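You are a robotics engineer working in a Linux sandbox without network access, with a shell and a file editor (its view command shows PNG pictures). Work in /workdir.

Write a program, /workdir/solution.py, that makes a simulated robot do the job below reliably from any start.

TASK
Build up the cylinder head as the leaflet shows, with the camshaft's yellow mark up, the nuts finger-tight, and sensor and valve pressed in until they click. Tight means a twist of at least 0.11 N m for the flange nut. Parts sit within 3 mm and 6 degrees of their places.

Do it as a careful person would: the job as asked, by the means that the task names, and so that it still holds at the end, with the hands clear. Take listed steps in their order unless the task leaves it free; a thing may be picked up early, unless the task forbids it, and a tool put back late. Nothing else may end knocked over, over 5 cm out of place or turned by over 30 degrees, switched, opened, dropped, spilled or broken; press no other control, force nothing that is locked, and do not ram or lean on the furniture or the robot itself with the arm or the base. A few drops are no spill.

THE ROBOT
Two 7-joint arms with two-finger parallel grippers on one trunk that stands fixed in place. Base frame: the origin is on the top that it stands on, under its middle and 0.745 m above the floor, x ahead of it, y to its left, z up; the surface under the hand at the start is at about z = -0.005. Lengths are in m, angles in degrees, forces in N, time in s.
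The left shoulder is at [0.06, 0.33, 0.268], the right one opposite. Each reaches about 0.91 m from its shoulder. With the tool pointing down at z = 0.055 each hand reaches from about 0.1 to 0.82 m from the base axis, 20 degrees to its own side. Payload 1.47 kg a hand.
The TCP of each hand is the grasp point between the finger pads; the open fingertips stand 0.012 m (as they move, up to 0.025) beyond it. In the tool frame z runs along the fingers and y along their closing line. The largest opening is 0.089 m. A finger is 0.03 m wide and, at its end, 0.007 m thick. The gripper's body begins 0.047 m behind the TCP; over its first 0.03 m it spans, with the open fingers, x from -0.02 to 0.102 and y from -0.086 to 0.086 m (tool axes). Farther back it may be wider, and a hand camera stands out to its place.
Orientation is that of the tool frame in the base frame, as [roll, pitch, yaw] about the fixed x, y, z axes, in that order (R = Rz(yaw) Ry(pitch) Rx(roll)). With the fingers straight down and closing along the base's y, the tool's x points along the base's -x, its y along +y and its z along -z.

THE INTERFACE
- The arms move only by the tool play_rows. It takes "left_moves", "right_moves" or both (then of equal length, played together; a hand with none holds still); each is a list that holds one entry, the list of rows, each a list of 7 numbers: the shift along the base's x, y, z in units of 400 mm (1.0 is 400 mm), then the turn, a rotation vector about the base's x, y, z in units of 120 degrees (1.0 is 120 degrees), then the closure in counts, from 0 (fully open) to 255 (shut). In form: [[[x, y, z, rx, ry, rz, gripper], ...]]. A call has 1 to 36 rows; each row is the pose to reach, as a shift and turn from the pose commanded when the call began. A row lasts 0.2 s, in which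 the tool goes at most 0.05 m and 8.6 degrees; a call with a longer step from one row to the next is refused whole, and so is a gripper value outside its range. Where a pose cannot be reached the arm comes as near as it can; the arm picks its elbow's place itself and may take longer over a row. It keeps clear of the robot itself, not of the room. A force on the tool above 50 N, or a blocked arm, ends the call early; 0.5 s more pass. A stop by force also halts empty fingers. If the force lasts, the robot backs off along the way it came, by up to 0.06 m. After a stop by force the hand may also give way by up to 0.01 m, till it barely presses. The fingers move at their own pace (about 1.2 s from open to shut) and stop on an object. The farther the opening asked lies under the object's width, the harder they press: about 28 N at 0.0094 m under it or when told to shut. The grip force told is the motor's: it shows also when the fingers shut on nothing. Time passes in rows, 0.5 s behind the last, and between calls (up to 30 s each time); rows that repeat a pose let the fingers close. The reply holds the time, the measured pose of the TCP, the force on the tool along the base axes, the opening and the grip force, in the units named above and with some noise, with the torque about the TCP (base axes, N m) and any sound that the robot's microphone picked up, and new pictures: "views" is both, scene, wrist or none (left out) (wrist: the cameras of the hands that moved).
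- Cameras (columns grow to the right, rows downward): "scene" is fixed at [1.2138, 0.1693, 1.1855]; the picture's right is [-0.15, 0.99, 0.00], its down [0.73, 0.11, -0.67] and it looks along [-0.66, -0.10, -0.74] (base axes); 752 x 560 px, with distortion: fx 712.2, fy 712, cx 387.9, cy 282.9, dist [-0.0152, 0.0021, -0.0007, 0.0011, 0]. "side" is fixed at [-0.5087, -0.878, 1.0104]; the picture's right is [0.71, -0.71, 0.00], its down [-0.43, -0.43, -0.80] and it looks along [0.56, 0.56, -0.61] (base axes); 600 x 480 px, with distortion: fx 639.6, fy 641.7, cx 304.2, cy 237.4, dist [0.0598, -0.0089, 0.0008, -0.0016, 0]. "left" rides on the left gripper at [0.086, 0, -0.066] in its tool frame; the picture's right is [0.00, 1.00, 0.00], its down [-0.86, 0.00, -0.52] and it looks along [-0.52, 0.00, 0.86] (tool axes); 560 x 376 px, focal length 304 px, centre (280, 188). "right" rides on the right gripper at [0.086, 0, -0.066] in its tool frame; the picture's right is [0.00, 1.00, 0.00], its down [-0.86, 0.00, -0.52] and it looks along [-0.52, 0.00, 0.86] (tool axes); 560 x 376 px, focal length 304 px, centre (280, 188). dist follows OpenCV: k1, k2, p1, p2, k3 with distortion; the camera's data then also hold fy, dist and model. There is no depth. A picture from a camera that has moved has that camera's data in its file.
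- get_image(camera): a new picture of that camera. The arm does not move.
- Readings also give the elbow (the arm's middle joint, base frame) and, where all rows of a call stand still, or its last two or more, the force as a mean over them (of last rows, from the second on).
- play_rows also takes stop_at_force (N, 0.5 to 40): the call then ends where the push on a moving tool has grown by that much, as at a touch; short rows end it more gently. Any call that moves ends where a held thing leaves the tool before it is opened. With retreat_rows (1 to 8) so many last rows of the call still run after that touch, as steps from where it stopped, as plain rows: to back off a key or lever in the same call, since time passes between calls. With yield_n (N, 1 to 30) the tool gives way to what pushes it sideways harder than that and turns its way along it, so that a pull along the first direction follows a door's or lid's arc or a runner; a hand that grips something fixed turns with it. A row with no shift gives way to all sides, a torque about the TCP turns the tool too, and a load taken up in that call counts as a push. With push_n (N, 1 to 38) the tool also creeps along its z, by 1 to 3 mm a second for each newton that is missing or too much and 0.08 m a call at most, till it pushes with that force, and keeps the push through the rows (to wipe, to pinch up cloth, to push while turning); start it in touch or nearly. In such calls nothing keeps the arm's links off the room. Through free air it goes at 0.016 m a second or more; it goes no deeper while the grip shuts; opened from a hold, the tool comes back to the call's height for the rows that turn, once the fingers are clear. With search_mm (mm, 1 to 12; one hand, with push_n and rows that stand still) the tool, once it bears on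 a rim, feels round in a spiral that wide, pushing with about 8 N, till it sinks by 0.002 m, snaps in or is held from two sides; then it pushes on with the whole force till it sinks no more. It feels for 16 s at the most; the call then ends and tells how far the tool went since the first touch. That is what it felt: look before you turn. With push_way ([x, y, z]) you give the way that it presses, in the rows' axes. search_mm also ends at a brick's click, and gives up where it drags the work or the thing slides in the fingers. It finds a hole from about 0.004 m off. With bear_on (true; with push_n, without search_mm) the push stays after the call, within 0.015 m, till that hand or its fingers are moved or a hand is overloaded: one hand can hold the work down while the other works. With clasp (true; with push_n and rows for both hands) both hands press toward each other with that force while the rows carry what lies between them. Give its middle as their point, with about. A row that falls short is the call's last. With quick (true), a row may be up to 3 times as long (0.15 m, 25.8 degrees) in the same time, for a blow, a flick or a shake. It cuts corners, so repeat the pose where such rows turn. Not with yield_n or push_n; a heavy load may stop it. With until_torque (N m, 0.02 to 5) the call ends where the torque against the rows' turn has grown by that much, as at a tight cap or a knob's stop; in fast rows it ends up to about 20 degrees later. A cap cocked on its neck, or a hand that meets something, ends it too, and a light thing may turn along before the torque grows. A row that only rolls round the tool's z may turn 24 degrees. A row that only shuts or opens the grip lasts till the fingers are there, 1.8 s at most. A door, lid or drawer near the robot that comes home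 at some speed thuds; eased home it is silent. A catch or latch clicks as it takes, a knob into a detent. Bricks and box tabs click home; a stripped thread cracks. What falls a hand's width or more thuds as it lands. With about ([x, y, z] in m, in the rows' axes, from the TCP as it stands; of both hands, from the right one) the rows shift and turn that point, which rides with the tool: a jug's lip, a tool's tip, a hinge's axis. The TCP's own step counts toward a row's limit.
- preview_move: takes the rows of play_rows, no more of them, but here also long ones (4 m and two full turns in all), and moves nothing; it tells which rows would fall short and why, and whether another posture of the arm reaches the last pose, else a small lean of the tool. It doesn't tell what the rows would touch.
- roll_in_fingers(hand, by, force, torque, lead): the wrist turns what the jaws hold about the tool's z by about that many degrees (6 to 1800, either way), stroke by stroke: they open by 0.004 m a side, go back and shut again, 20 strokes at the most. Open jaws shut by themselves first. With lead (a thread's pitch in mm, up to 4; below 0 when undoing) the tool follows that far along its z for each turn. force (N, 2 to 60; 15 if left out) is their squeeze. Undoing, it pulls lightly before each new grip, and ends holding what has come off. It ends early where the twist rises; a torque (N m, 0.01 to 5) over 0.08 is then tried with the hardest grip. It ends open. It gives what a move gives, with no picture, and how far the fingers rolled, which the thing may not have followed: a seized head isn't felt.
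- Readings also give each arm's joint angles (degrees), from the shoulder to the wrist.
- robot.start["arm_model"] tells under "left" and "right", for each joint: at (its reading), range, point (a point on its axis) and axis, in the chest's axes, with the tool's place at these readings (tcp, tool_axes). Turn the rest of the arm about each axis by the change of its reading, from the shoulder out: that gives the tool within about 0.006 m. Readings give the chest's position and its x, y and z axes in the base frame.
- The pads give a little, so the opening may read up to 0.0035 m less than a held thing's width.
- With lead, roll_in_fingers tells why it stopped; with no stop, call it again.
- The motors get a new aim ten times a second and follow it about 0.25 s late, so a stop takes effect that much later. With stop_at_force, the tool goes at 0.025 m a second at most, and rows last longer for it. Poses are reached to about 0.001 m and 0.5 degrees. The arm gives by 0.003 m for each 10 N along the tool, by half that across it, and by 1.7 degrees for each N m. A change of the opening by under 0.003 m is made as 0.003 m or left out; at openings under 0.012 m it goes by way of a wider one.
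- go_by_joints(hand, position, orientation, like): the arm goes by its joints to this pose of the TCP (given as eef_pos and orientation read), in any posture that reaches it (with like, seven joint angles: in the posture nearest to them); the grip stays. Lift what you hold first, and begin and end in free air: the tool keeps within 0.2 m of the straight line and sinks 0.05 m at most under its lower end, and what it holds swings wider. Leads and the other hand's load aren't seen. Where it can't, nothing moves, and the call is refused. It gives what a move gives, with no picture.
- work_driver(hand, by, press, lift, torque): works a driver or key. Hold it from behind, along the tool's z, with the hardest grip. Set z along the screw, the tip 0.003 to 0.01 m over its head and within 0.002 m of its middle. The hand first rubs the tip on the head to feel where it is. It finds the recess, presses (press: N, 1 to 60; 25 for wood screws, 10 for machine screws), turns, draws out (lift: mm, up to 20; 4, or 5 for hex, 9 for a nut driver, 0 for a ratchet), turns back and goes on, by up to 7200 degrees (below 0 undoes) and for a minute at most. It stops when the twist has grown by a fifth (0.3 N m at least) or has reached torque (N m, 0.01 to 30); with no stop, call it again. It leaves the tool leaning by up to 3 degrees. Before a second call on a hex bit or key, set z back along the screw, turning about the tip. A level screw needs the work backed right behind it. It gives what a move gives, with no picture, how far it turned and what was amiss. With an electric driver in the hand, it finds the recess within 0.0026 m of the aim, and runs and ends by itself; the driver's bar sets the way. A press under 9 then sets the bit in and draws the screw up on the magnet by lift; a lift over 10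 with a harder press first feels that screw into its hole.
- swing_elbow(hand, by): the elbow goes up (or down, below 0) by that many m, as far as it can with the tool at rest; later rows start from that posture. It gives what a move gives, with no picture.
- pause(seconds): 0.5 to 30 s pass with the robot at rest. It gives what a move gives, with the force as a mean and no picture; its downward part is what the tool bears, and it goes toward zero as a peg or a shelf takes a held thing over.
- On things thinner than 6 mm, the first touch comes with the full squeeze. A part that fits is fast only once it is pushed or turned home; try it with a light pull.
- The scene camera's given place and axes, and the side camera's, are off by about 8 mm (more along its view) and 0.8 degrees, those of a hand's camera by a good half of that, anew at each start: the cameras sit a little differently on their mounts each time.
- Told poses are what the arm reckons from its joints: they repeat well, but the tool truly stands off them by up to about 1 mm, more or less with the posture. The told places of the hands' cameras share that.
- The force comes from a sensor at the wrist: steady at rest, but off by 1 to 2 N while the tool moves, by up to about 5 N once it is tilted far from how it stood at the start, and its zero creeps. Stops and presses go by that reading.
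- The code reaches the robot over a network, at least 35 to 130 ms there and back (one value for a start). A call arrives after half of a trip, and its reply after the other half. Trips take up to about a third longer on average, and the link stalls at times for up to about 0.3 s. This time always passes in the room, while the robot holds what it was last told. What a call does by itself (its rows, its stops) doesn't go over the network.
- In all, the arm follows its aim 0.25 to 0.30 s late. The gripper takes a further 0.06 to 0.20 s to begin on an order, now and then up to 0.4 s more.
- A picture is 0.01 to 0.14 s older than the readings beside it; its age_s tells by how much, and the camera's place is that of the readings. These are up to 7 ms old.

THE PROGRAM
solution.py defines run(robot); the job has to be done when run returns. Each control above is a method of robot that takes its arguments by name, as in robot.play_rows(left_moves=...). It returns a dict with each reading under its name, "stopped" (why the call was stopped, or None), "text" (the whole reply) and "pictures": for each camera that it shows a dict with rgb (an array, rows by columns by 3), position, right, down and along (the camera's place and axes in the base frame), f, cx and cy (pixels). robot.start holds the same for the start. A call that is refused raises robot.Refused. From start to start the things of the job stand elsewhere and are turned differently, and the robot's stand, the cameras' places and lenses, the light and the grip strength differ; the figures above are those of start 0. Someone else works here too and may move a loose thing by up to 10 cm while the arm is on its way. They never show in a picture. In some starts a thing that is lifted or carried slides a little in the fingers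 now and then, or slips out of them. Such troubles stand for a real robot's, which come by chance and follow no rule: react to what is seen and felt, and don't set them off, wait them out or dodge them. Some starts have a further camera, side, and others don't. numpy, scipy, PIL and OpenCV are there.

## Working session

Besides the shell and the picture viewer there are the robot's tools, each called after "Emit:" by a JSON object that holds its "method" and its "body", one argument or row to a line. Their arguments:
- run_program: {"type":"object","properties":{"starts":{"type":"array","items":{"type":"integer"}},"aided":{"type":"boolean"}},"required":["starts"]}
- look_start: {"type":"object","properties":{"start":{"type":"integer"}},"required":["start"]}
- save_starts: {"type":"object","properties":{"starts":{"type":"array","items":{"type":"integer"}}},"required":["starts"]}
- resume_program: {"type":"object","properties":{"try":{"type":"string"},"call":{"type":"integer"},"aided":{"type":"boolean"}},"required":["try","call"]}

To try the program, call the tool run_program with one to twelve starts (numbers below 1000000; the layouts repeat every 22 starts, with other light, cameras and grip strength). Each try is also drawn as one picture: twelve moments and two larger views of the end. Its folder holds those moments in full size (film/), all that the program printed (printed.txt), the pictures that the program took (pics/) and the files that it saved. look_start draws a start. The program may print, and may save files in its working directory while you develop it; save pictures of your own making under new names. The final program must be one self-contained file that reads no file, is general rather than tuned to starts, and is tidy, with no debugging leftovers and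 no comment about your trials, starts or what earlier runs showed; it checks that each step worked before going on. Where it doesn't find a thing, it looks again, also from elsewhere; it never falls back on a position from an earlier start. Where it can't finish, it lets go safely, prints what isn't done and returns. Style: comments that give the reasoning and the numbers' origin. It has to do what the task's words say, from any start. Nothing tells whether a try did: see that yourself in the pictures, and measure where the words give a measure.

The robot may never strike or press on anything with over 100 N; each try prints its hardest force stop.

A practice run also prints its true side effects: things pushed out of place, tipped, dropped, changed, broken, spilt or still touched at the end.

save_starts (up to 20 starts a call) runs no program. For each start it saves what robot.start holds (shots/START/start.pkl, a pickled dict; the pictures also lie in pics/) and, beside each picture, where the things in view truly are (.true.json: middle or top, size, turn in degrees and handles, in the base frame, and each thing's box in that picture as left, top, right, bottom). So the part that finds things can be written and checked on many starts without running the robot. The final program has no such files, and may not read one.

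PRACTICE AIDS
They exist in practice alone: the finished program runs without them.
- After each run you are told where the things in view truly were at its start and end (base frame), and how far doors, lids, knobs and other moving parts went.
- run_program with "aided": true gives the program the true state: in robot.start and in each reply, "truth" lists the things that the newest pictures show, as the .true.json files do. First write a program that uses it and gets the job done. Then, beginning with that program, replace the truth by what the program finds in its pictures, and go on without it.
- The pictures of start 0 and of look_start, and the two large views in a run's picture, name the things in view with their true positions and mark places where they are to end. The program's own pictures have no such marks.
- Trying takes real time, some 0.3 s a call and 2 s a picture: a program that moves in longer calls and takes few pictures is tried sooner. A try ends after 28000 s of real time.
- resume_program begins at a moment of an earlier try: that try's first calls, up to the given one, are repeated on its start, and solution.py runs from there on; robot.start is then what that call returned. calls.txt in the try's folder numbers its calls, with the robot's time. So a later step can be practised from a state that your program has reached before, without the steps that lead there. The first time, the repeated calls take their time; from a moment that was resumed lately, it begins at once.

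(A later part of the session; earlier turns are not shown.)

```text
truly, at the start (base frame, m): exhaust tappet middle [0.157, -0.023, 0.013], turned 134.0 degrees; inlet tappet middle [0.229, 0.257, 0.013], turned -126.0 degrees; inlet tappet middle [0.543, 0.153, 0.013], turned -64.0 degrees; exhaust tappet middle [0.165, 0.12, 0.013], turned -149.0 degrees; exhaust tappet middle [0.252, 0.176, 0.013], turned 33.0 degrees; inlet tappet middle [0.303, 0.425, 0.013], turned -139.0 degrees; inlet tappet middle [0.465, 0.402, 0.013], turned 91.0 degrees; exhaust tappet middle [0.356, 0.183, 0.013], turned -139.0 degrees; camshaft middle [0.238, -0.05, 0.039], turned -88.0 degrees; bearing cap middle [0.552, -0.018, 0.013], turned -37.0 degrees; bearing cap middle [0.152, -0.423, 0.013], turned 55.0 degrees; bearing cap middle [0.392, -0.351, 0.013], turned -102.0 degrees; flange nut middle [0.179, -0.309, 0.006], turned 6.0 degrees; flange nut middle [0.353, -0.441, 0.006], turned -175.0 degrees; flange nut middle [0.152, -0.195, 0.006], turned 36.0 degrees; flange nut middle [0.268, -0.405, 0.006], turned 6.0 degrees
truly, at the end (base frame, m): exhaust tappet middle [0.157, -0.023, 0.013], turned 134.0 degrees; inlet tappet middle [0.229, 0.257, 0.013], turned -126.0 degrees; inlet tappet middle [0.543, 0.153, 0.013], turned -64.0 degrees; exhaust tappet middle [0.165, 0.12, 0.013], turned -149.0 degrees; exhaust tappet middle [0.252, 0.176, 0.013], turned 33.0 degrees; inlet tappet middle [0.303, 0.425, 0.013], turned -139.0 degrees; inlet tappet middle [0.465, 0.402, 0.013], turned 91.0 degrees; exhaust tappet middle [0.356, 0.183, 0.013], turned -139.0 degrees; camshaft middle [0.238, -0.05, 0.039], turned -88.0 degrees; bearing cap middle [0.552, -0.018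, 0.013], turned -37.0 degrees; bearing cap middle [0.152, -0.423, 0.013], turned 55.0 degrees; bearing cap middle [0.392, -0.351, 0.013], turned -102.0 degrees; flange nut middle [0.179, -0.309, 0.006], turned 6.0 degrees; flange nut middle [0.353, -0.441, 0.006], turned -175.0 degrees; flange nut middle [0.152, -0.195, 0.006], turned 36.0 degrees; flange nut middle [0.268, -0.405, 0.006], turned 6.0 degrees
  File "solution.py", line 1993, in run
    try: _run(Spy(robot))
         ~~~~^^^^^^^^^^^^
  File "solution.py", line 2029, in _run
    if not job.persist(job.install,seat,attempts=6):
           ~~~~~~~~~~~^^^^^^^^^^^^^^^^^^^^^^^^^^^^^
  File "solution.py", line 1864, in persist
    step(*arguments)
    ~~~~^^^^^^^^^^^^
  File "solution.py", line 1954, in g
    try: r=f(job,*a,**k)
           ~^^^^^^^^^^^^
  File "solution.py", line 1842, in install
    hand = self.fetch(seat)
  File "solution.py", line 1740, in fetch
    self.survey()
    ~~~~~~~~~~~^^
  File "solution.py", line 1954, in g
    try: r=f(job,*a,**k)
           ~^^^^^^^^^^^^
  File "solution.py", line 1453, in survey
    views = [view for hand in self.hands for view in self.overview(hand)]
                                                     ~~~~~~~~~~~~~^^^^^^
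  File "solution.py", line 1439, in overview
    return self.tour(hand, [looking_at(foot + placed(spin(UP, yaw), 0.09 * X), 0.47, yaw, 0)
           ~~~~~~~~~^^^^^^^^^^^^^^^^^^^^^^^^^^^^^^^^^^^^^^^^^^^^^^^^^^^^^^^^^^^^^^^^^^^^^^^^
                            for yaw in side * np.array([80, 15, -45])]
                            ^^^^^^^^^^^^^^^^^^^^^^^^^^^^^^^^^^^^^^^^^^
                     + [looking_at(spot, 0.46, heading(spot - foot), 31) for spot in spots])
                     ^^^^^^^^^^^^^^^^^^^^^^^^^^^^^^^^^^^^^^^^^^^^^^^^^^^^^^^^^^^^^^^^^^^^^^^
  File "solution.py", line 1425, in tour
    self.use(hand)
    ~~~~~~~~^^^^^^
  File "solution.py", line 1415, in use
    self.park(hand.other)
    ~~~~~~~~~^^^^^^^^^^^^
  File "solution.py", line 1420, in park
    hand.travel(hand.outstretched(155 * hand.arm.outward, 0.38), self.room)
    ~~~~~~~~~~~^^^^^^^^^^^^^^^^^^^^^^^^^^^^^^^^^^^^^^^^^^^^^^^^^^^^^^^^^^^^
  File "solution.py", line 1166, in travel
    self.swing(stance, room)
    ~~~~~~~~~~^^^^^^^^^^^^^^
  File "solution.py", line 1189, in swing
    if a == 1 and self.go_by_joints(postures[following[here]]):
                  ~~~~~~~~~~~~~~~~~^^^^^^^^^^^^^^^^^^^^^^^^^^^
  File "solution.py", line 2007, in go
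    return _go(hand,goal)
  File "solution.py", line 1225, in go_by_joints
    stopped = self.call(
        'go_by_joints', hand=self.side, position=tools[end, :3, 3].tolist(),
        orientation=Rot.from_matrix(tools[end, :3, :3]).as_euler('xyz', True).tolist(),
        like=postures[end].tolist())
TypeError: _run.<locals>.call() got multiple values for argument 'hand'

start 29: the program crashed; ended at 171 s after 80 calls; force stops 0; side effects: none; picture: runs/036_start29/film.png
truly, at the start (base frame, m): exhaust tappet middle [0.331, 0.164, 0.007], turned -78.0 degrees; inlet tappet middle [0.56, 0.316, 0.007], turned -39.0 degrees; inlet tappet middle [0.242, 0.366, 0.007], turned 150.0 degrees; exhaust tappet middle [0.498, 0.169, 0.007], turned -121.0 degrees; exhaust tappet middle [0.301, 0.414, 0.007], turned 25.0 degrees; inlet tappet middle [0.493, 0.035, 0.007], turned -15.0 degrees; inlet tappet middle [0.126, 0.216, 0.007], turned 61.0 degrees; exhaust tappet middle [0.548, 0.182, 0.007], turned 10.0 degrees; camshaft middle [0.232, -0.029, 0.034], turned -93.0 degrees; bearing cap middle [0.52, -0.036, 0.007], turned -69.0 degrees; bearing cap middle [0.45, -0.292, 0.007], turned -163.0 degrees; bearing cap middle [0.485, -0.554, 0.007], turned -3.0 degrees; flange nut middle [0.317, -0.293, 0.0], turned -20.0 degrees; flange nut middle [0.286, -0.341, 0.0], turned -161.0 degrees; flange nut middle [0.394, -0.481, 0.0], turned 143.0 degrees; flange nut middle [0.388, -0.297, 0.0], turned 119.0 degrees
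truly, at the end (base frame, m): exhaust tappet middle [0.331, 0.164, 0.007], turned -78.0 degrees; inlet tappet middle [0.56, 0.316, 0.007], turned -39.0 degrees; inlet tappet middle [0.242, 0.366, 0.007], turned 150.0 degrees; exhaust tappet middle [0.498, 0.169, 0.007], turned -121.0 degrees; exhaust tappet middle [0.301, 0.414, 0.007], turned 25.0 degrees; inlet tappet middle [0.493, 0.035, 0.007], turned -15.0 degrees; inlet tappet middle [0.126, 0.216, 0.007], turned 61.0 degrees; exhaust tappet middle [0.548, 0.182, 0.007], turned 10.0 degrees; camshaft middle [0.232, -0.029, 0.034], turned -93.0 degrees; bearing cap middle [0.52, -0.036, 0.007], turned -69.0 degrees; bearing cap middle [0.45, -0.292, 0.007], turned -163.0 degrees; bearing cap middle [0.485, -0.554, 0.007], turned -3.0 degrees; flange nut middle [0.317, -0.293, 0.0], turned -20.0 degrees; flange nut middle [0.286, -0.341, 0.0], turned -161.0 degrees; flange nut middle [0.394, -0.481, 0.0], turned 143.0 degrees; flange nut middle [0.388, -0.297, 0.0], turned 119.0 degrees
Traceback (most recent call last):
  File "solution.py", line 1993, in run
    try: _run(Spy(robot))
         ~~~~^^^^^^^^^^^^
  File "solution.py", line 2029, in _run
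    if not job.persist(job.install,seat,attempts=6):
           ~~~~~~~~~~~^^^^^^^^^^^^^^^^^^^^^^^^^^^^^
  File "solution.py", line 1864, in persist
    step(*arguments)
    ~~~~^^^^^^^^^^^^
  File "solution.py", line 1954, in g
    try: r=f(job,*a,**k)
           ~^^^^^^^^^^^^
  File "solution.py", line 1842, in install
    hand = self.fetch(seat)
  File "solution.py", line 1747, in fetch
    self.pick(*way)
    ~~~~~~~~~^^^^^^
  File "solution.py", line 1954, in g
    try: r=f(job,*a,**k)
           ~^^^^^^^^^^^^
  File "solution.py", line 1645, in pick
    self.hover(hand, grasp.T)
    ~~~~~~~~~~^^^^^^^^^^^^^^^
  File "solution.py", line 1632, in hover
    self.use(hand)
    ~~~~~~~~^^^^^^
  File "solution.py", line 1415, in use
    self.park(hand.other)
    ~~~~~~~~~^^^^^^^^^^^^
  File "solution.py", line 1420, in park
    hand.travel(hand.outstretched(155 * hand.arm.outward, 0.38), self.room)
    ~~~~~~~~~~~^^^^^^^^^^^^^^^^^^^^^^^^^^^^^^^^^^^^^^^^^^^^^^^^^^^^^^^^^^^^
  File "solution.py", line 1166, in travel
    self.swing(stance, room)
    ~~~~~~~~~~^^^^^^^^^^^^^^
  File "solution.py", line 1189, in swing
    if a == 1 and self.go_by_joints(postures[following[here]]):
                  ~~~~~~~~~~~~~~~~~^^^^^^^^^^^^^^^^^^^^^^^^^^^
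  File "solution.py", line 2007, in go
    return _go(hand,goal)
  File "solution.py", line 1225, in go_by_joints
    stopped = self.call(
TypeError: _run.<locals>.call() got multiple values for argument 'hand'

start 32: the program crashed; ended at 168 s after 83 calls; force stops 0; side effects: none; picture: runs/036_start32/film.png
truly, at the start (base frame, m): exhaust tappet middle [0.295, 0.627, 0.007], turned -23.0 degrees; inlet tappet middle [0.342, 0.419, 0.007], turned -39.0 degrees; inlet tappet middle [0.498, 0.227, 0.007], turned -167.0 degrees; exhaust tappet middle [0.606, 0.192, 0.007], turned -35.0 degrees; exhaust tappet middle [0.654, 0.469, 0.007], turned 23.0 degrees; inlet tappet middle [0.394, 0.629, 0.007], turned -144.0 degrees; inlet tappet middle [0.199, 0.534, 0.007], turned -77.0 degrees; exhaust tappet middle [0.542, 0.545, 0.007], turned -64.0 degrees; camshaft middle [0.211, 0.176, 0.014], turned -101.0 degrees; bearing cap middle [0.284, -0.292, 0.007], turned -111.0 degrees; bearing cap middle [0.541, 0.136, 0.007], turned -59.0 degrees; bearing cap middle [0.383, -0.082, 0.007], turned 170.0 degrees; flange nut middle [0.314, -0.161, 0.0], turned 149.0 degrees; flange nut middle [0.305, -0.05, 0.0], turned -174.0 degrees; flange nut middle [0.536, 0.031, 0.0], turned -3.0 degrees; flange nut middle [0.121, -0.024, 0.0], turned -173.0 degrees
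truly, at the end (base frame, m): exhaust tappet middle [0.295, 0.627, 0.007], turned -23.0 degrees; inlet tappet middle [0.342, 0.419, 0.007], turned -39.0 degrees; inlet tappet middle [0.498, 0.227, 0.007], turned -167.0 degrees; exhaust tappet middle [0.606, 0.192, 0.007], turned -35.0 degrees; exhaust tappet middle [0.654, 0.469, 0.007], turned 23.0 degrees; inlet tappet middle [0.394, 0.629, 0.007], turned -144.0 degrees; inlet tappet middle [0.199, 0.534, 0.007], turned -77.0 degrees; exhaust tappet middle [0.542, 0.545, 0.007], turned -64.0 degrees; camshaft middle [0.211, 0.176, 0.014], turned -101.0 degrees; bearing cap middle [0.284, -0.292, 0.007], turned -111.0 degrees; bearing cap middle [0.541, 0.136, 0.007], turned -59.0 degrees; bearing cap middle [0.383, -0.082, 0.007], turned 170.0 degrees; flange nut middle [0.314, -0.161, 0.0], turned 149.0 degrees; flange nut middle [0.305, -0.05, 0.0], turned -174.0 degrees; flange nut middle [0.536, 0.031, 0.0], turned -3.0 degrees; flange nut middle [0.121, -0.024, 0.0], turned -173.0 degrees
Traceback (most recent call last):
  File "solution.py", line 1993, in run
    try: _run(Spy(robot))
         ~~~~^^^^^^^^^^^^
  File "solution.py", line 2029, in _run
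    if not job.persist(job.install,seat,attempts=6):
           ~~~~~~~~~~~^^^^^^^^^^^^^^^^^^^^^^^^^^^^^
  File "solution.py", line 1864, in persist
    step(*arguments)
    ~~~~^^^^^^^^^^^^
  File "solution.py", line 1954, in g
    try: r=f(job,*a,**k)
           ~^^^^^^^^^^^^
  File "solution.py", line 1842, in install
    hand = self.fetch(seat)
  File "solution.py", line 1747, in fetch
    self.pick(*way)
    ~~~~~~~~~^^^^^^
  File "solution.py", line 1954, in g
    try: r=f(job,*a,**k)
           ~^^^^^^^^^^^^
  File "solution.py", line 1645, in pick
    self.hover(hand, grasp.T)
    ~~~~~~~~~~^^^^^^^^^^^^^^^
  File "solution.py", line 1634, in hover
    hand.travel(raised(T, HOVER), self.room, hand.stance(T, self.room))
    ~~~~~~~~~~~^^^^^^^^^^^^^^^^^^^^^^^^^^^^^^^^^^^^^^^^^^^^^^^^^^^^^^^^
  File "solution.py", line 1166, in travel
    self.swing(stance, room)
    ~~~~~~~~~~^^^^^^^^^^^^^^
  File "solution.py", line 1189, in swing
    if a == 1 and self.go_by_joints(postures[following[here]]):
                  ~~~~~~~~~~~~~~~~~^^^^^^^^^^^^^^^^^^^^^^^^^^^
  File "solution.py", line 2007, in go
    return _go(hand,goal)
  File "solution.py", line 1225, in go_by_joints
    stopped = self.call(
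TypeError: _run.<locals>.call() got multiple values for argument 'hand'

start 33: the program crashed; ended at 270 s after 128 calls; force stops 0; side effects: none; picture: runs/036_start33/film.png
truly, at the start (base frame, m): exhaust tappet middle [0.566, 0.224, 0.011], turned 1.0 degrees; inlet tappet middle [0.216, 0.263, 0.011], turned 71.0 degrees; inlet tappet middle [0.326, 0.264, 0.011], turned 24.0 degrees; exhaust tappet middle [0.562, 0.016, 0.011], turned -19.0 degrees; exhaust tappet middle [0.452, 0.341, 0.011], turned -43.0 degrees; inlet tappet middle [0.531, 0.087, 0.011], turned 14.0 degrees; inlet tappet middle [0.347, 0.082, 0.011], turned -104.0 degrees; exhaust tappet middle [0.268, 0.051, 0.011], turned 107.0 degrees; camshaft middle [0.158, 0.041, 0.018], turned -80.0 degrees; bearing cap middle [0.453, -0.539, 0.011], turned -3.0 degrees; bearing cap middle [0.102, -0.239, 0.011], turned -132.0 degrees; bearing cap middle [0.204, -0.315, 0.011], turned 97.0 degrees; flange nut middle [0.524, -0.159, 0.004], turned -104.0 degrees; flange nut middle [0.51, -0.349, 0.004], turned 97.0 degrees; flange nut middle [0.348, -0.421, 0.004], turned -141.0 degrees; flange nut middle [0.357, -0.36, 0.004], turned 155.0 degrees
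truly, at the end (base frame, m): exhaust tappet middle [0.566, 0.224, 0.011], turned 1.0 degrees; inlet tappet middle [0.216, 0.263, 0.011], turned 71.0 degrees; inlet tappet middle [0.326, 0.264, 0.011], turned 24.0 degrees; exhaust tappet middle [0.562, 0.016, 0.011], turned -19.0 degrees; exhaust tappet middle [0.452, 0.341, 0.011], turned -43.0 degrees; inlet tappet middle [0.531, 0.087, 0.011], turned 14.0 degrees; inlet tappet middle [0.347, 0.082, 0.011], turned -104.0 degrees; exhaust tappet middle [0.268, 0.051, 0.011], turned 107.0 degrees; camshaft middle [0.158, 0.041, 0.018], turned -80.0 degrees; bearing cap middle [0.453, -0.539, 0.011], turned -3.0 degrees; bearing cap middle [0.102, -0.239, 0.011], turned -132.0 degrees; bearing cap middle [0.204, -0.315, 0.011], turned 97.0 degrees; flange nut middle [0.524, -0.159, 0.004], turned -104.0 degrees; flange nut middle [0.51, -0.349, 0.004], turned 97.0 degrees; flange nut middle [0.348, -0.421, 0.004], turned -141.0 degrees; flange nut middle [0.357, -0.36, 0.004], turned 155.0 degrees
Traceback (most recent call last):
  File "solution.py", line 1993, in run
    try: _run(Spy(robot))
         ~~~~^^^^^^^^^^^^
  File "solution.py", line 2029, in _run
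    if not job.persist(job.install,seat,attempts=6):
           ~~~~~~~~~~~^^^^^^^^^^^^^^^^^^^^^^^^^^^^^
  File "solution.py", line 1864, in persist
    step(*arguments)
    ~~~~^^^^^^^^^^^^
  File "solution.py", line 1954, in g
    try: r=f(job,*a,**k)
           ~^^^^^^^^^^^^
  File "solution.py", line 1842, in install
    hand = self.fetch(seat)
  File "solution.py", line 1740, in fetch
    self.survey()
    ~~~~~~~~~~~^^
  File "solution.py", line 1954, in g
    try: r=f(job,*a,**k)
           ~^^^^^^^^^^^^
  File "solution.py", line 1453, in survey
    views = [view for hand in self.hands for view in self.overview(hand)]
                                                     ~~~~~~~~~~~~~^^^^^^
  File "solution.py", line 1439, in overview
    return self.tour(hand, [looking_at(foot + placed(spin(UP, yaw), 0.09 * X), 0.47, yaw, 0)
           ~~~~~~~~~^^^^^^^^^^^^^^^^^^^^^^^^^^^^^^^^^^^^^^^^^^^^^^^^^^^^^^^^^^^^^^^^^^^^^^^^
  File "solution.py", line 1430, in tour
    hand.travel(T, self.room)
    ~~~~~~~~~~~^^^^^^^^^^^^^^
  File "solution.py", line 1166, in travel
    self.swing(stance, room)
    ~~~~~~~~~~^^^^^^^^^^^^^^
  File "solution.py", line 1189, in swing
    if a == 1 and self.go_by_joints(postures[following[here]]):
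                  ~~~~~~~~~~~~~~~~~^^^^^^^^^^^^^^^^^^^^^^^^^^^
  File "solution.py", line 2007, in go
    return _go(hand,goal)
  File "solution.py", line 1225, in go_by_joints
    stopped = self.call(
TypeError: _run.<locals>.call() got multiple values for argument 'hand'

start 37: the program crashed; ended at 210 s after 98 calls; force stops 0; side effects: none; picture: runs/036_start37/film.png
truly, at the start (base frame, m): exhaust tappet middle [0.543, 0.182, 0.009], turned -12.0 degrees; inlet tappet middle [0.3, 0.17, 0.009], turned 160.0 degrees; inlet tappet middle [0.448, 0.138, 0.009], turned -141.0 degrees; exhaust tappet middle [0.204, 0.43, 0.009], turned 71.0 degrees; exhaust tappet middle [0.176, 0.282, 0.009], turned 168.0 degrees; inlet tappet middle [0.256, 0.321, 0.009], turned -115.0 degrees; inlet tappet middle [0.552, 0.367, 0.009], turned -77.0 degrees; exhaust tappet middle [0.234, 0.212, 0.009], turned -154.0 degrees; camshaft middle [0.135, -0.069, 0.016], turned -76.0 degrees; bearing cap middle [0.151, -0.383, 0.009], turned -123.0 degrees; bearing cap middle [0.33, -0.524, 0.009], turned -137.0 degrees; bearing cap middle [0.407, -0.296, 0.009], turned -138.0 degrees; flange nut middle [0.418, -0.355, 0.002], turned 4.0 degrees; flange nut middle [0.333, -0.27, 0.002], turned -64.0 degrees; flange nut middle [0.243, -0.435, 0.002], turned 13.0 degrees; flange nut middle [0.375, -0.422, 0.002], turned -161.0 degrees
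truly, at the end (base frame, m): exhaust tappet middle [0.543, 0.182, 0.009], turned -12.0 degrees; inlet tappet middle [0.3, 0.17, 0.009], turned 160.0 degrees; inlet tappet middle [0.448, 0.138, 0.009], turned -141.0 degrees; exhaust tappet middle [0.204, 0.43, 0.009], turned 71.0 degrees; exhaust tappet middle [0.176, 0.282, 0.009], turned 168.0 degrees; inlet tappet middle [0.256, 0.321, 0.009], turned -115.0 degrees; inlet tappet middle [0.552, 0.367, 0.009], turned -77.0 degrees; exhaust tappet middle [0.234, 0.212, 0.009], turned -154.0 degrees; camshaft middle [0.135, -0.069, 0.016], turned -76.0 degrees; bearing cap middle [0.151, -0.383, 0.009], turned -123.0 degrees; bearing cap middle [0.33, -0.524, 0.009], turned -137.0 degrees; bearing cap middle [0.407, -0.296, 0.009], turned -138.0 degrees; flange nut middle [0.418, -0.355, 0.002], turned 4.0 degrees; flange nut middle [0.333, -0.27, 0.002], turned -64.0 degrees; flange nut middle [0.243, -0.435, 0.002], turned 13.0 degrees; flange nut middle [0.375, -0.422, 0.002], turned -161.0 degrees
Traceback (most recent call last):
  File "solution.py", line 1993, in run
    try: _run(Spy(robot))
         ~~~~^^^^^^^^^^^^
  File "solution.py", line 2029, in _run
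    if not job.persist(job.install,seat,attempts=6):
           ~~~~~~~~~~~^^^^^^^^^^^^^^^^^^^^^^^^^^^^^
  File "solution.py", line 1864, in persist
    step(*arguments)
    ~~~~^^^^^^^^^^^^
  File "solution.py", line 1954, in g
    try: r=f(job,*a,**k)
           ~^^^^^^^^^^^^
  File "solution.py", line 1842, in install
    hand = self.fetch(seat)
  File "solution.py", line 1747, in fetch
    self.pick(*way)
    ~~~~~~~~~^^^^^^
  File "solution.py", line 1954, in g
    try: r=f(job,*a,**k)
           ~^^^^^^^^^^^^
  File "solution.py", line 1645, in pick
    self.hover(hand, grasp.T)
    ~~~~~~~~~~^^^^^^^^^^^^^^^
  File "solution.py", line 1634, in hover
    hand.travel(raised(T, HOVER), self.room, hand.stance(T, self.room))
    ~~~~~~~~~~~^^^^^^^^^^^^^^^^^^^^^^^^^^^^^^^^^^^^^^^^^^^^^^^^^^^^^^^^
  File "solution.py", line 1166, in travel
    self.swing(stance, room)
    ~~~~~~~~~~^^^^^^^^^^^^^^
  File "solution.py", line 1189, in swing
    if a == 1 and self.go_by_joints(postures[following[here]]):
                  ~~~~~~~~~~~~~~~~~^^^^^^^^^^^^^^^^^^^^^^^^^^^
  File "solution.py", line 2007, in go
    return _go(hand,goal)
  File "solution.py", line 1225, in go_by_joints
    stopped = self.call(
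TypeError: _run.<locals>.call() got multiple values for argument 'hand'

start 38: the program crashed; ended at 165 s after 80 calls; force stops 0; side effects: none; picture: runs/036_start38/film.png
truly, at the start (base frame, m): exhaust tappet middle [0.502, 0.338, 0.004], turned -133.0 degrees; inlet tappet middle [0.558, 0.417, 0.004], turned 29.0 degrees; inlet tappet middle [0.39, 0.393, 0.004], turned 172.0 degrees; exhaust tappet middle [0.329, 0.529, 0.004], turned -3.0 degrees; exhaust tappet middle [0.212, 0.345, 0.004], turned 169.0 degrees; inlet tappet middle [0.284, 0.357, 0.004], turned -83.0 degrees; inlet tappet middle [0.408, 0.564, 0.004], turned -75.0 degrees; exhaust tappet middle [0.309, 0.415, 0.004], turned 163.0 degrees; camshaft middle [0.26, -0.088, 0.011], turned 174.0 degrees; bearing cap middle [0.112, 0.093, 0.004], turned 92.0 degrees; bearing cap middle [0.353, -0.18, 0.004], turned 78.0 degrees; bearing cap middle [0.083, -0.251, 0.004], turned -81.0 degrees; flange nut middle [0.207, -0.133, -0.003], turned -138.0 degrees; flange nut middle [0.347, -0.295, -0.003], turned 160.0 degrees; flange nut middle [0.457, -0.2, -0.003], turned 133.0 degrees; flange nut middle [0.403, -0.273, -0.003], turned 42.0 degrees
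truly, at the end (base frame, m): exhaust tappet middle [0.502, 0.338, 0.004], turned -133.0 degrees; inlet tappet middle [0.558, 0.417, 0.004], turned 29.0 degrees; inlet tappet middle [0.39, 0.393, 0.004], turned 172.0 degrees; exhaust tappet middle [0.329, 0.529, 0.004], turned -3.0 degrees; exhaust tappet middle [0.212, 0.345, 0.004], turned 169.0 degrees; inlet tappet middle [0.284, 0.357, 0.004], turned -83.0 degrees; inlet tappet middle [0.408, 0.564, 0.004], turned -75.0 degrees; exhaust tappet middle [0.309, 0.415, 0.004], turned 163.0 degrees; camshaft middle [0.26, -0.088, 0.011], turned 174.0 degrees; bearing cap middle [0.112, 0.093, 0.004], turned 92.0 degrees; bearing cap middle [0.353, -0.18, 0.004], turned 78.0 degrees; bearing cap middle [0.083, -0.251, 0.004], turned -81.0 degrees; flange nut middle [0.207, -0.133, -0.003], turned -138.0 degrees; flange nut middle [0.347, -0.295, -0.003], turned 160.0 degrees; flange nut middle [0.457, -0.2, -0.003], turned 133.0 degrees; flange nut middle [0.403, -0.273, -0.003], turned 42.0 degrees
Traceback (most recent call last):
  File "solution.py", line 1993, in run
    try: _run(Spy(robot))
         ~~~~^^^^^^^^^^^^
  File "solution.py", line 2029, in _run
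    if not job.persist(job.install,seat,attempts=6):
           ~~~~~~~~~~~^^^^^^^^^^^^^^^^^^^^^^^^^^^^^
  File "solution.py", line 1864, in persist
    step(*arguments)
    ~~~~^^^^^^^^^^^^
  File "solution.py", line 1954, in g
    try: r=f(job,*a,**k)
           ~^^^^^^^^^^^^
  File "solution.py", line 1842, in install
    hand = self.fetch(seat)
  File "solution.py", line 1747, in fetch
    self.pick(*way)
    ~~~~~~~~~^^^^^^
  File "solution.py", line 1954, in g
    try: r=f(job,*a,**k)
           ~^^^^^^^^^^^^
  File "solution.py", line 1645, in pick
    self.hover(hand, grasp.T)
    ~~~~~~~~~~^^^^^^^^^^^^^^^
  File "solution.py", line 1634, in hover
    hand.travel(raised(T, HOVER), self.room, hand.stance(T, self.room))
    ~~~~~~~~~~~^^^^^^^^^^^^^^^^^^^^^^^^^^^^^^^^^^^^^^^^^^^^^^^^^^^^^^^^
  File "solution.py", line 1166, in travel
    self.swing(stance, room)
    ~~~~~~~~~~^^^^^^^^^^^^^^
  File "solution.py", line 1189, in swing
    if a == 1 and self.go_by_joints(postures[following[here]]):
                  ~~~~~~~~~~~~~~~~~^^^^^^^^^^^^^^^^^^^^^^^^^^^
  File "solution.py", line 2007, in go
    return _go(hand,goal)
  File "solution.py", line 1225, in go_by_joints
    stopped = self.call(
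TypeError: _run.<locals>.call() got multiple values for argument 'hand'
```

```bash
cd /workdir; ls; ls dev; cat dev/build.sh; cat dev/wrap.py; cat dev/x36.py
```

```text
dev
pics
runs
shots
solution.py
src
src_bak_ctx9
start0
survey
v
all.sh
ba.py
ba0.pkl
base.py
body.py
build.sh
cal.pkl
crop.py
drops.py
e1.py
e2.py
ed.py
fb2.py
fitbody.py
geo.py
hm.py
hm2.py
kin.py
last.sh
lib.py
mock.py
mont.py
ortho.py
plan.py
pr.sh
pv.pkl
rank.py
s1.py
st
state.py
t1.py
t2.py
t3.py
t4.py
t5.py
t6.py
t7.py
t8.py
t9.py
tk.py
top.py
truth.py
wrap.py
x1.py
x10.py
x11.py
x12.py
x13.py
x14.py
x15.py
x16.py
x2.py
x3.py
x35.py
x36.py
x4.py
x5.py
x6.py
x7.py
x8.py
x9.py
#!/bin/sh
cd /workdir && cat src/[0-9]*.py dev/wrap.py $1 > solution.py && python -c "import solution" && wc -l solution.py


# ---- dev wrapper
import json, pickle, time, traceback
KINDS={k.name:k for k in(INLET,EXHAUST,CAP,NUT,SENSOR,VALVE,CAMSHAFT)}
D={'n':0,'calls':0,'t':0,'job':None,'stack':[]}
def log(*a):
    with open('log.txt','a') as f: f.write(f"[{D['t']:.0f} c{D['calls']}] "+' '.join(str(x) for x in a)+'\n')
def mm(v): return (np.asarray(v)*1000).round(1).tolist()
def state(job):
    return dict(head=job.head.T,clutter=job.clutter,bench=job.bench,tall=job.tall,loose=[(p.shape.name,p.T) for p in job.loose],seats=[(p.shape.name,p.T) for p in job.seats],
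      fitted=[job.seats.index(s) for s in job.fitted],cams=[h.camera.__dict__ for h in job.hands],resting=[h.resting for h in job.hands],at_work=job.at_work and job.at_work.side)
class Spy:
    def __init__(s,r): s._r=r; s.start=r.start; s.Refused=r.Refused
    def __getattr__(s,n):
        f=getattr(s._r,n)
        def g(**k):
            try: r=f(**k)
            except s.Refused as e: log('   refused',n,str(e)[:30],'from',D.get(k.get('hand')),'to',np.round(k.get('like',0)).tolist()); raise
            D['calls']+=1; D['t']=r.get('time',D['t'])
            if n!='preview_move':
                h=k.get('hand') or ('left' if 'left_moves' in k else 'right')
                D[h]=np.round(r[h+'_joint angles']).tolist()
                if 'like' in k and abs(np.array(D[h])-k['like']).max()>15: log('   OTHER POSTURE',D[h],np.round(k['like']).tolist())
                extra={a:b for a,b in k.items() if a in('stop_at_force','push_n','search_mm','by')}
                heard=re.findall('heard:.*',r['text'])
                with open('moves.txt','a') as o: o.write(f"{D['calls']} {D['t']:.1f} {n} {h} {extra} p{mm(r[h+'_eef_pos'])} o{r[h+'_orientation']} F{r[h+'_ft_force']} M{r[h+'_torque']} g{r[h+'_finger_gap']} J{[int(x) for x in D[h]]} {r['stopped']} {heard}\n")
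                if r['stopped'] or heard or n=='roll_in_fingers': log('  ',n,extra,'z',mm(r[h+'_eef_pos'][2]),'F',r[h+'_ft_force'],(r['stopped'] or ' '.join(re.findall('stopped:.*',r['text'])))[:70],*heard)
            return r
        return g
_look=Hand.look
def look(hand):
    v=_look(hand); c=hand.reply['pictures'][hand.side]; name=f"v{D['n']:03d}"; D['n']+=1; h=hand.side; job=D['job']
    cv2.imwrite(name+'.png',c['rgb'][:,:,::-1])
    d={k:np.asarray(x).tolist() for k,x in c.items() if k!='rgb'}
    d.update({'hand':h,h+'_pos':hand.reply[h+'_eef_pos'],h+'_ori':hand.reply[h+'_orientation'],h+'_gap':hand.gap,'stack':D['stack'],'mount':hand.camera.mount.tolist(),
      'load':hand.load and (hand.load.shape.name,hand.load.T.tolist()),'fitted':len(job.fitted),'truth':hand.reply.get('truth'),'loose':[(p.shape.name,p.T.tolist()) for p in job.loose]})
    json.dump(d,open(name+'.json','w')); v.name=name; D['truth']=d['truth']
    return v
Hand.look=look
_fit=fit
def fit(thing,views,twists,others=()):
    T=thing.T; r=_fit(thing,views,twists,others)
    if 'spot_parts' not in D['stack'] and not D.get('quiet'): log('   fit',getattr(thing.shape,'name','head'),[v.name for v in views],'share %.2f px %d'%r,'moved',mm((thing.T-T)[:3,3]),'%.1f deg'%degrees_apart(T,thing.T))
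    return r
_rec=recognise
def recognise(p,views,others,thorough=False):
    T=p.T; D['quiet']=1; r=_rec(p,views,others,thorough); D['quiet']=0
    tr=[(mm(t['centre']-p.at),t['tilt']) for t in D.get('truth') or [] if t['name']==p.shape.name and math.dist(t['centre'],p.at)<.02 and p.shape is not CAMSHAFT]
    log('   INSPECT' if thorough else '   recognise',p.shape.name,*[v.name for v in views[:1]],*([len(views),mm(p.at)] if thorough else []),'tilt %.0f'%np.degrees(np.arccos(p.T[2,2].clip(-1,1))),'true',*tr,'share %.2f'%r,'moved',mm((p.T-T)[:3,3]),'%.1f deg'%degrees_apart(T,p.T),'mark %.1f'%mark_angle(p) if p.shape is CAMSHAFT else ''); return r
def print(*a): log('PRINT',*a)
def trace(name,describe=None,after=None):
    f=getattr(Job,name,None)
    if not f: return
    def g(job,*a,**k):
        D['job']=job; D['stack']=D['stack']+[name]
        if describe: log(name,describe(job,*a))
        try: r=f(job,*a,**k)
        except Failed as e:
            raise
        finally: D['stack']=D['stack'][:-1]
        if after: after(job,r,*a)
        return r
    setattr(Job,name,g)
def ypr(T): return f"yaw {heading(np.cross(UP,T[:3,1])):.0f} lean {np.degrees(np.arccos(min(1,-T[2,2])))*np.sign(T[2,0]+1e-6):.0f}"
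def dump(job,*a): pickle.dump(state(job),open(f"state{len(job.fitted):02d}.pkl",'wb')); log('STATE',len(job.fitted),'cpu',round(time.process_time()))
trace('begin',None,dump); trace('install',lambda j,s:f'{s.shape.name} {mm(s.at)}',dump)
trace('survey',lambda j:''); trace('search',lambda j,p:mm(p)); trace('spot_parts',None,lambda j,r,*a:log('missing',{k.name:v for k,v in j.missing().items()},'odd',[(p.shape.name,mm(p.at),round(p.T[2,2],1)) for p in j.loose if not lies_right(p)]))
trace('pick',lambda j,p,h,g:f'{p.shape.name} {mm(p.at)} {h.side} {ypr(g.T)} w {mm(g.width)} open {mm(g.opening)}',lambda j,r,p,h,g:log('   gap',h.gap))
trace('lay_down',lambda j,h,T:f'{mm(T[:3,3])} {ypr(T)}')
trace('bring',None,lambda j,T,s,h:log('   brought',ypr(T),'off',mm((h.T-T)[:3,3]),'J',h.joints.round().tolist()))
for _n in('check_load','tighten','click_home','check_camshaft','finish'): trace(_n)
def restore(robot,path):
    st=pickle.load(open('/workdir/runs/'+path,'rb')); n=int(re.search(r'start(\d+)',path)[1])
    if 'arm_model' not in robot.start:
        s0=pickle.load(open(f'/workdir/shots/{n%22}/start.pkl','rb')); robot.start={**s0,**robot.start}
    job=D['job']=Job(robot); job.head=Thing(HEAD,st['head']); job.clutter,job.bench,job.tall=st['clutter'],st['bench'],st['tall']
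    job.loose=[Thing(KINDS[n],T) for n,T in st['loose']]; job.seats=[Thing(KINDS[n],T) for n,T in st['seats']]; job.fitted=[job.seats[k] for k in st['fitted']]
    for h,c,r in zip(job.hands,st['cams'],st['resting']):
        h.camera.__dict__.update(c); h.resting=r
        if h.side==st['at_work']: job.at_work=h
    job.map_room(); return job
_run=run
def watchdog():
    import os,sys,threading
    main=threading.get_ident()
    def watch():
        t0=time.time(); calls,cpu=-1,0
        while True:
            threading.Event().wait(5)
            if D['calls']!=calls: calls,cpu=D['calls'],time.process_time()
            if time.process_time()-cpu>400 or time.time()-t0>5400:
                log('WATCHDOG',''.join(traceback.format_stack(sys._current_frames()[main])[-8:])); os._exit(3)
    threading.Thread(target=watch,daemon=True).start()
def run(robot):
    watchdog()
    try: _run(Spy(robot))
    except Exception: log(traceback.format_exc()); raise
    log('END cpu',round(time.process_time()))

P_DROP=.2
def _run(robot):
    job=D['job']=Job(robot); job.persist(job.begin,attempts=3)
    rng=np.random.default_rng(int(abs(job.head.at[0])*1e7)); S={'when':None}
    def drop(hand):
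        log('INJECT',S['when'],hand.load.shape.name,mm(hand.held.at)); S['when']=None; at=hand.held.at; hand.open(hand.gap+.012); raise Lost('injected drop',at)
    _go,_cl,_call=Hand.go_by_joints,Job.check_load,Hand.call
    def go(hand,goal):
        if hand.load and S['when']=='way':
            _go(hand,hand.joints+(goal-hand.joints)*rng.uniform(.15,.6)); drop(hand)
        return _go(hand,goal)
    def cl(job,hand):
        _cl(job,hand)
        if S['when']=='lift':
            with contextlib.suppress(Failed):
                if job.room.from_things(hand.T[:3,3])>.075: hand.move(raised(hand.T,.02)@spin(Y,20*(abs(hand.T[2,2])>.9)))
            drop(hand)
        if S['when']=='hover' and 'bring' in D['stack']: drop(hand)
    def call(hand,control,**k):
        r=_call(hand,control,**k)
        if control=='roll_in_fingers' and S['short'] and hand.gap>.012: raise StopIteration
        return r
    _ti=Job.tighten
    def ti(job,hand,T):
        z=hand.T[2,3]
        try: _ti(job,hand,T)
        except StopIteration: log('   short nut sank',mm(z-hand.T[2,3])); job.let_go(hand,hand.gap)
    Hand.go_by_joints,Job.check_load,Hand.call,Job.tighten=go,cl,call,ti
    for n,seat in enumerate(job.seats):
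        S['short']=n>12
        S['when']=rng.choice(['lift','way','hover'],p=[.35,.55,.1]) if rng.uniform()<P_DROP*(1.5 if n>8 else .8) and D['t']<500+110*n and seat.shape is not CAMSHAFT else None
        if D['t']>3000: log('PRINT out of dev time at',n); break
        if not job.persist(job.install,seat,attempts=6):
            log('PRINT GAVE UP',seat.shape.name)
            if seat not in job.fitted: job.fitted.append(seat)
    job.persist(job.put_back,attempts=2)
    job.tour(job.at_work or job.hands[0],[job.head.T@looking_at((0,0,.03),.33,0,10)])
    log('PRINT tilts',[t['tilt'] for t in D['truth'] or []])
    job.persist(job.finish)
```

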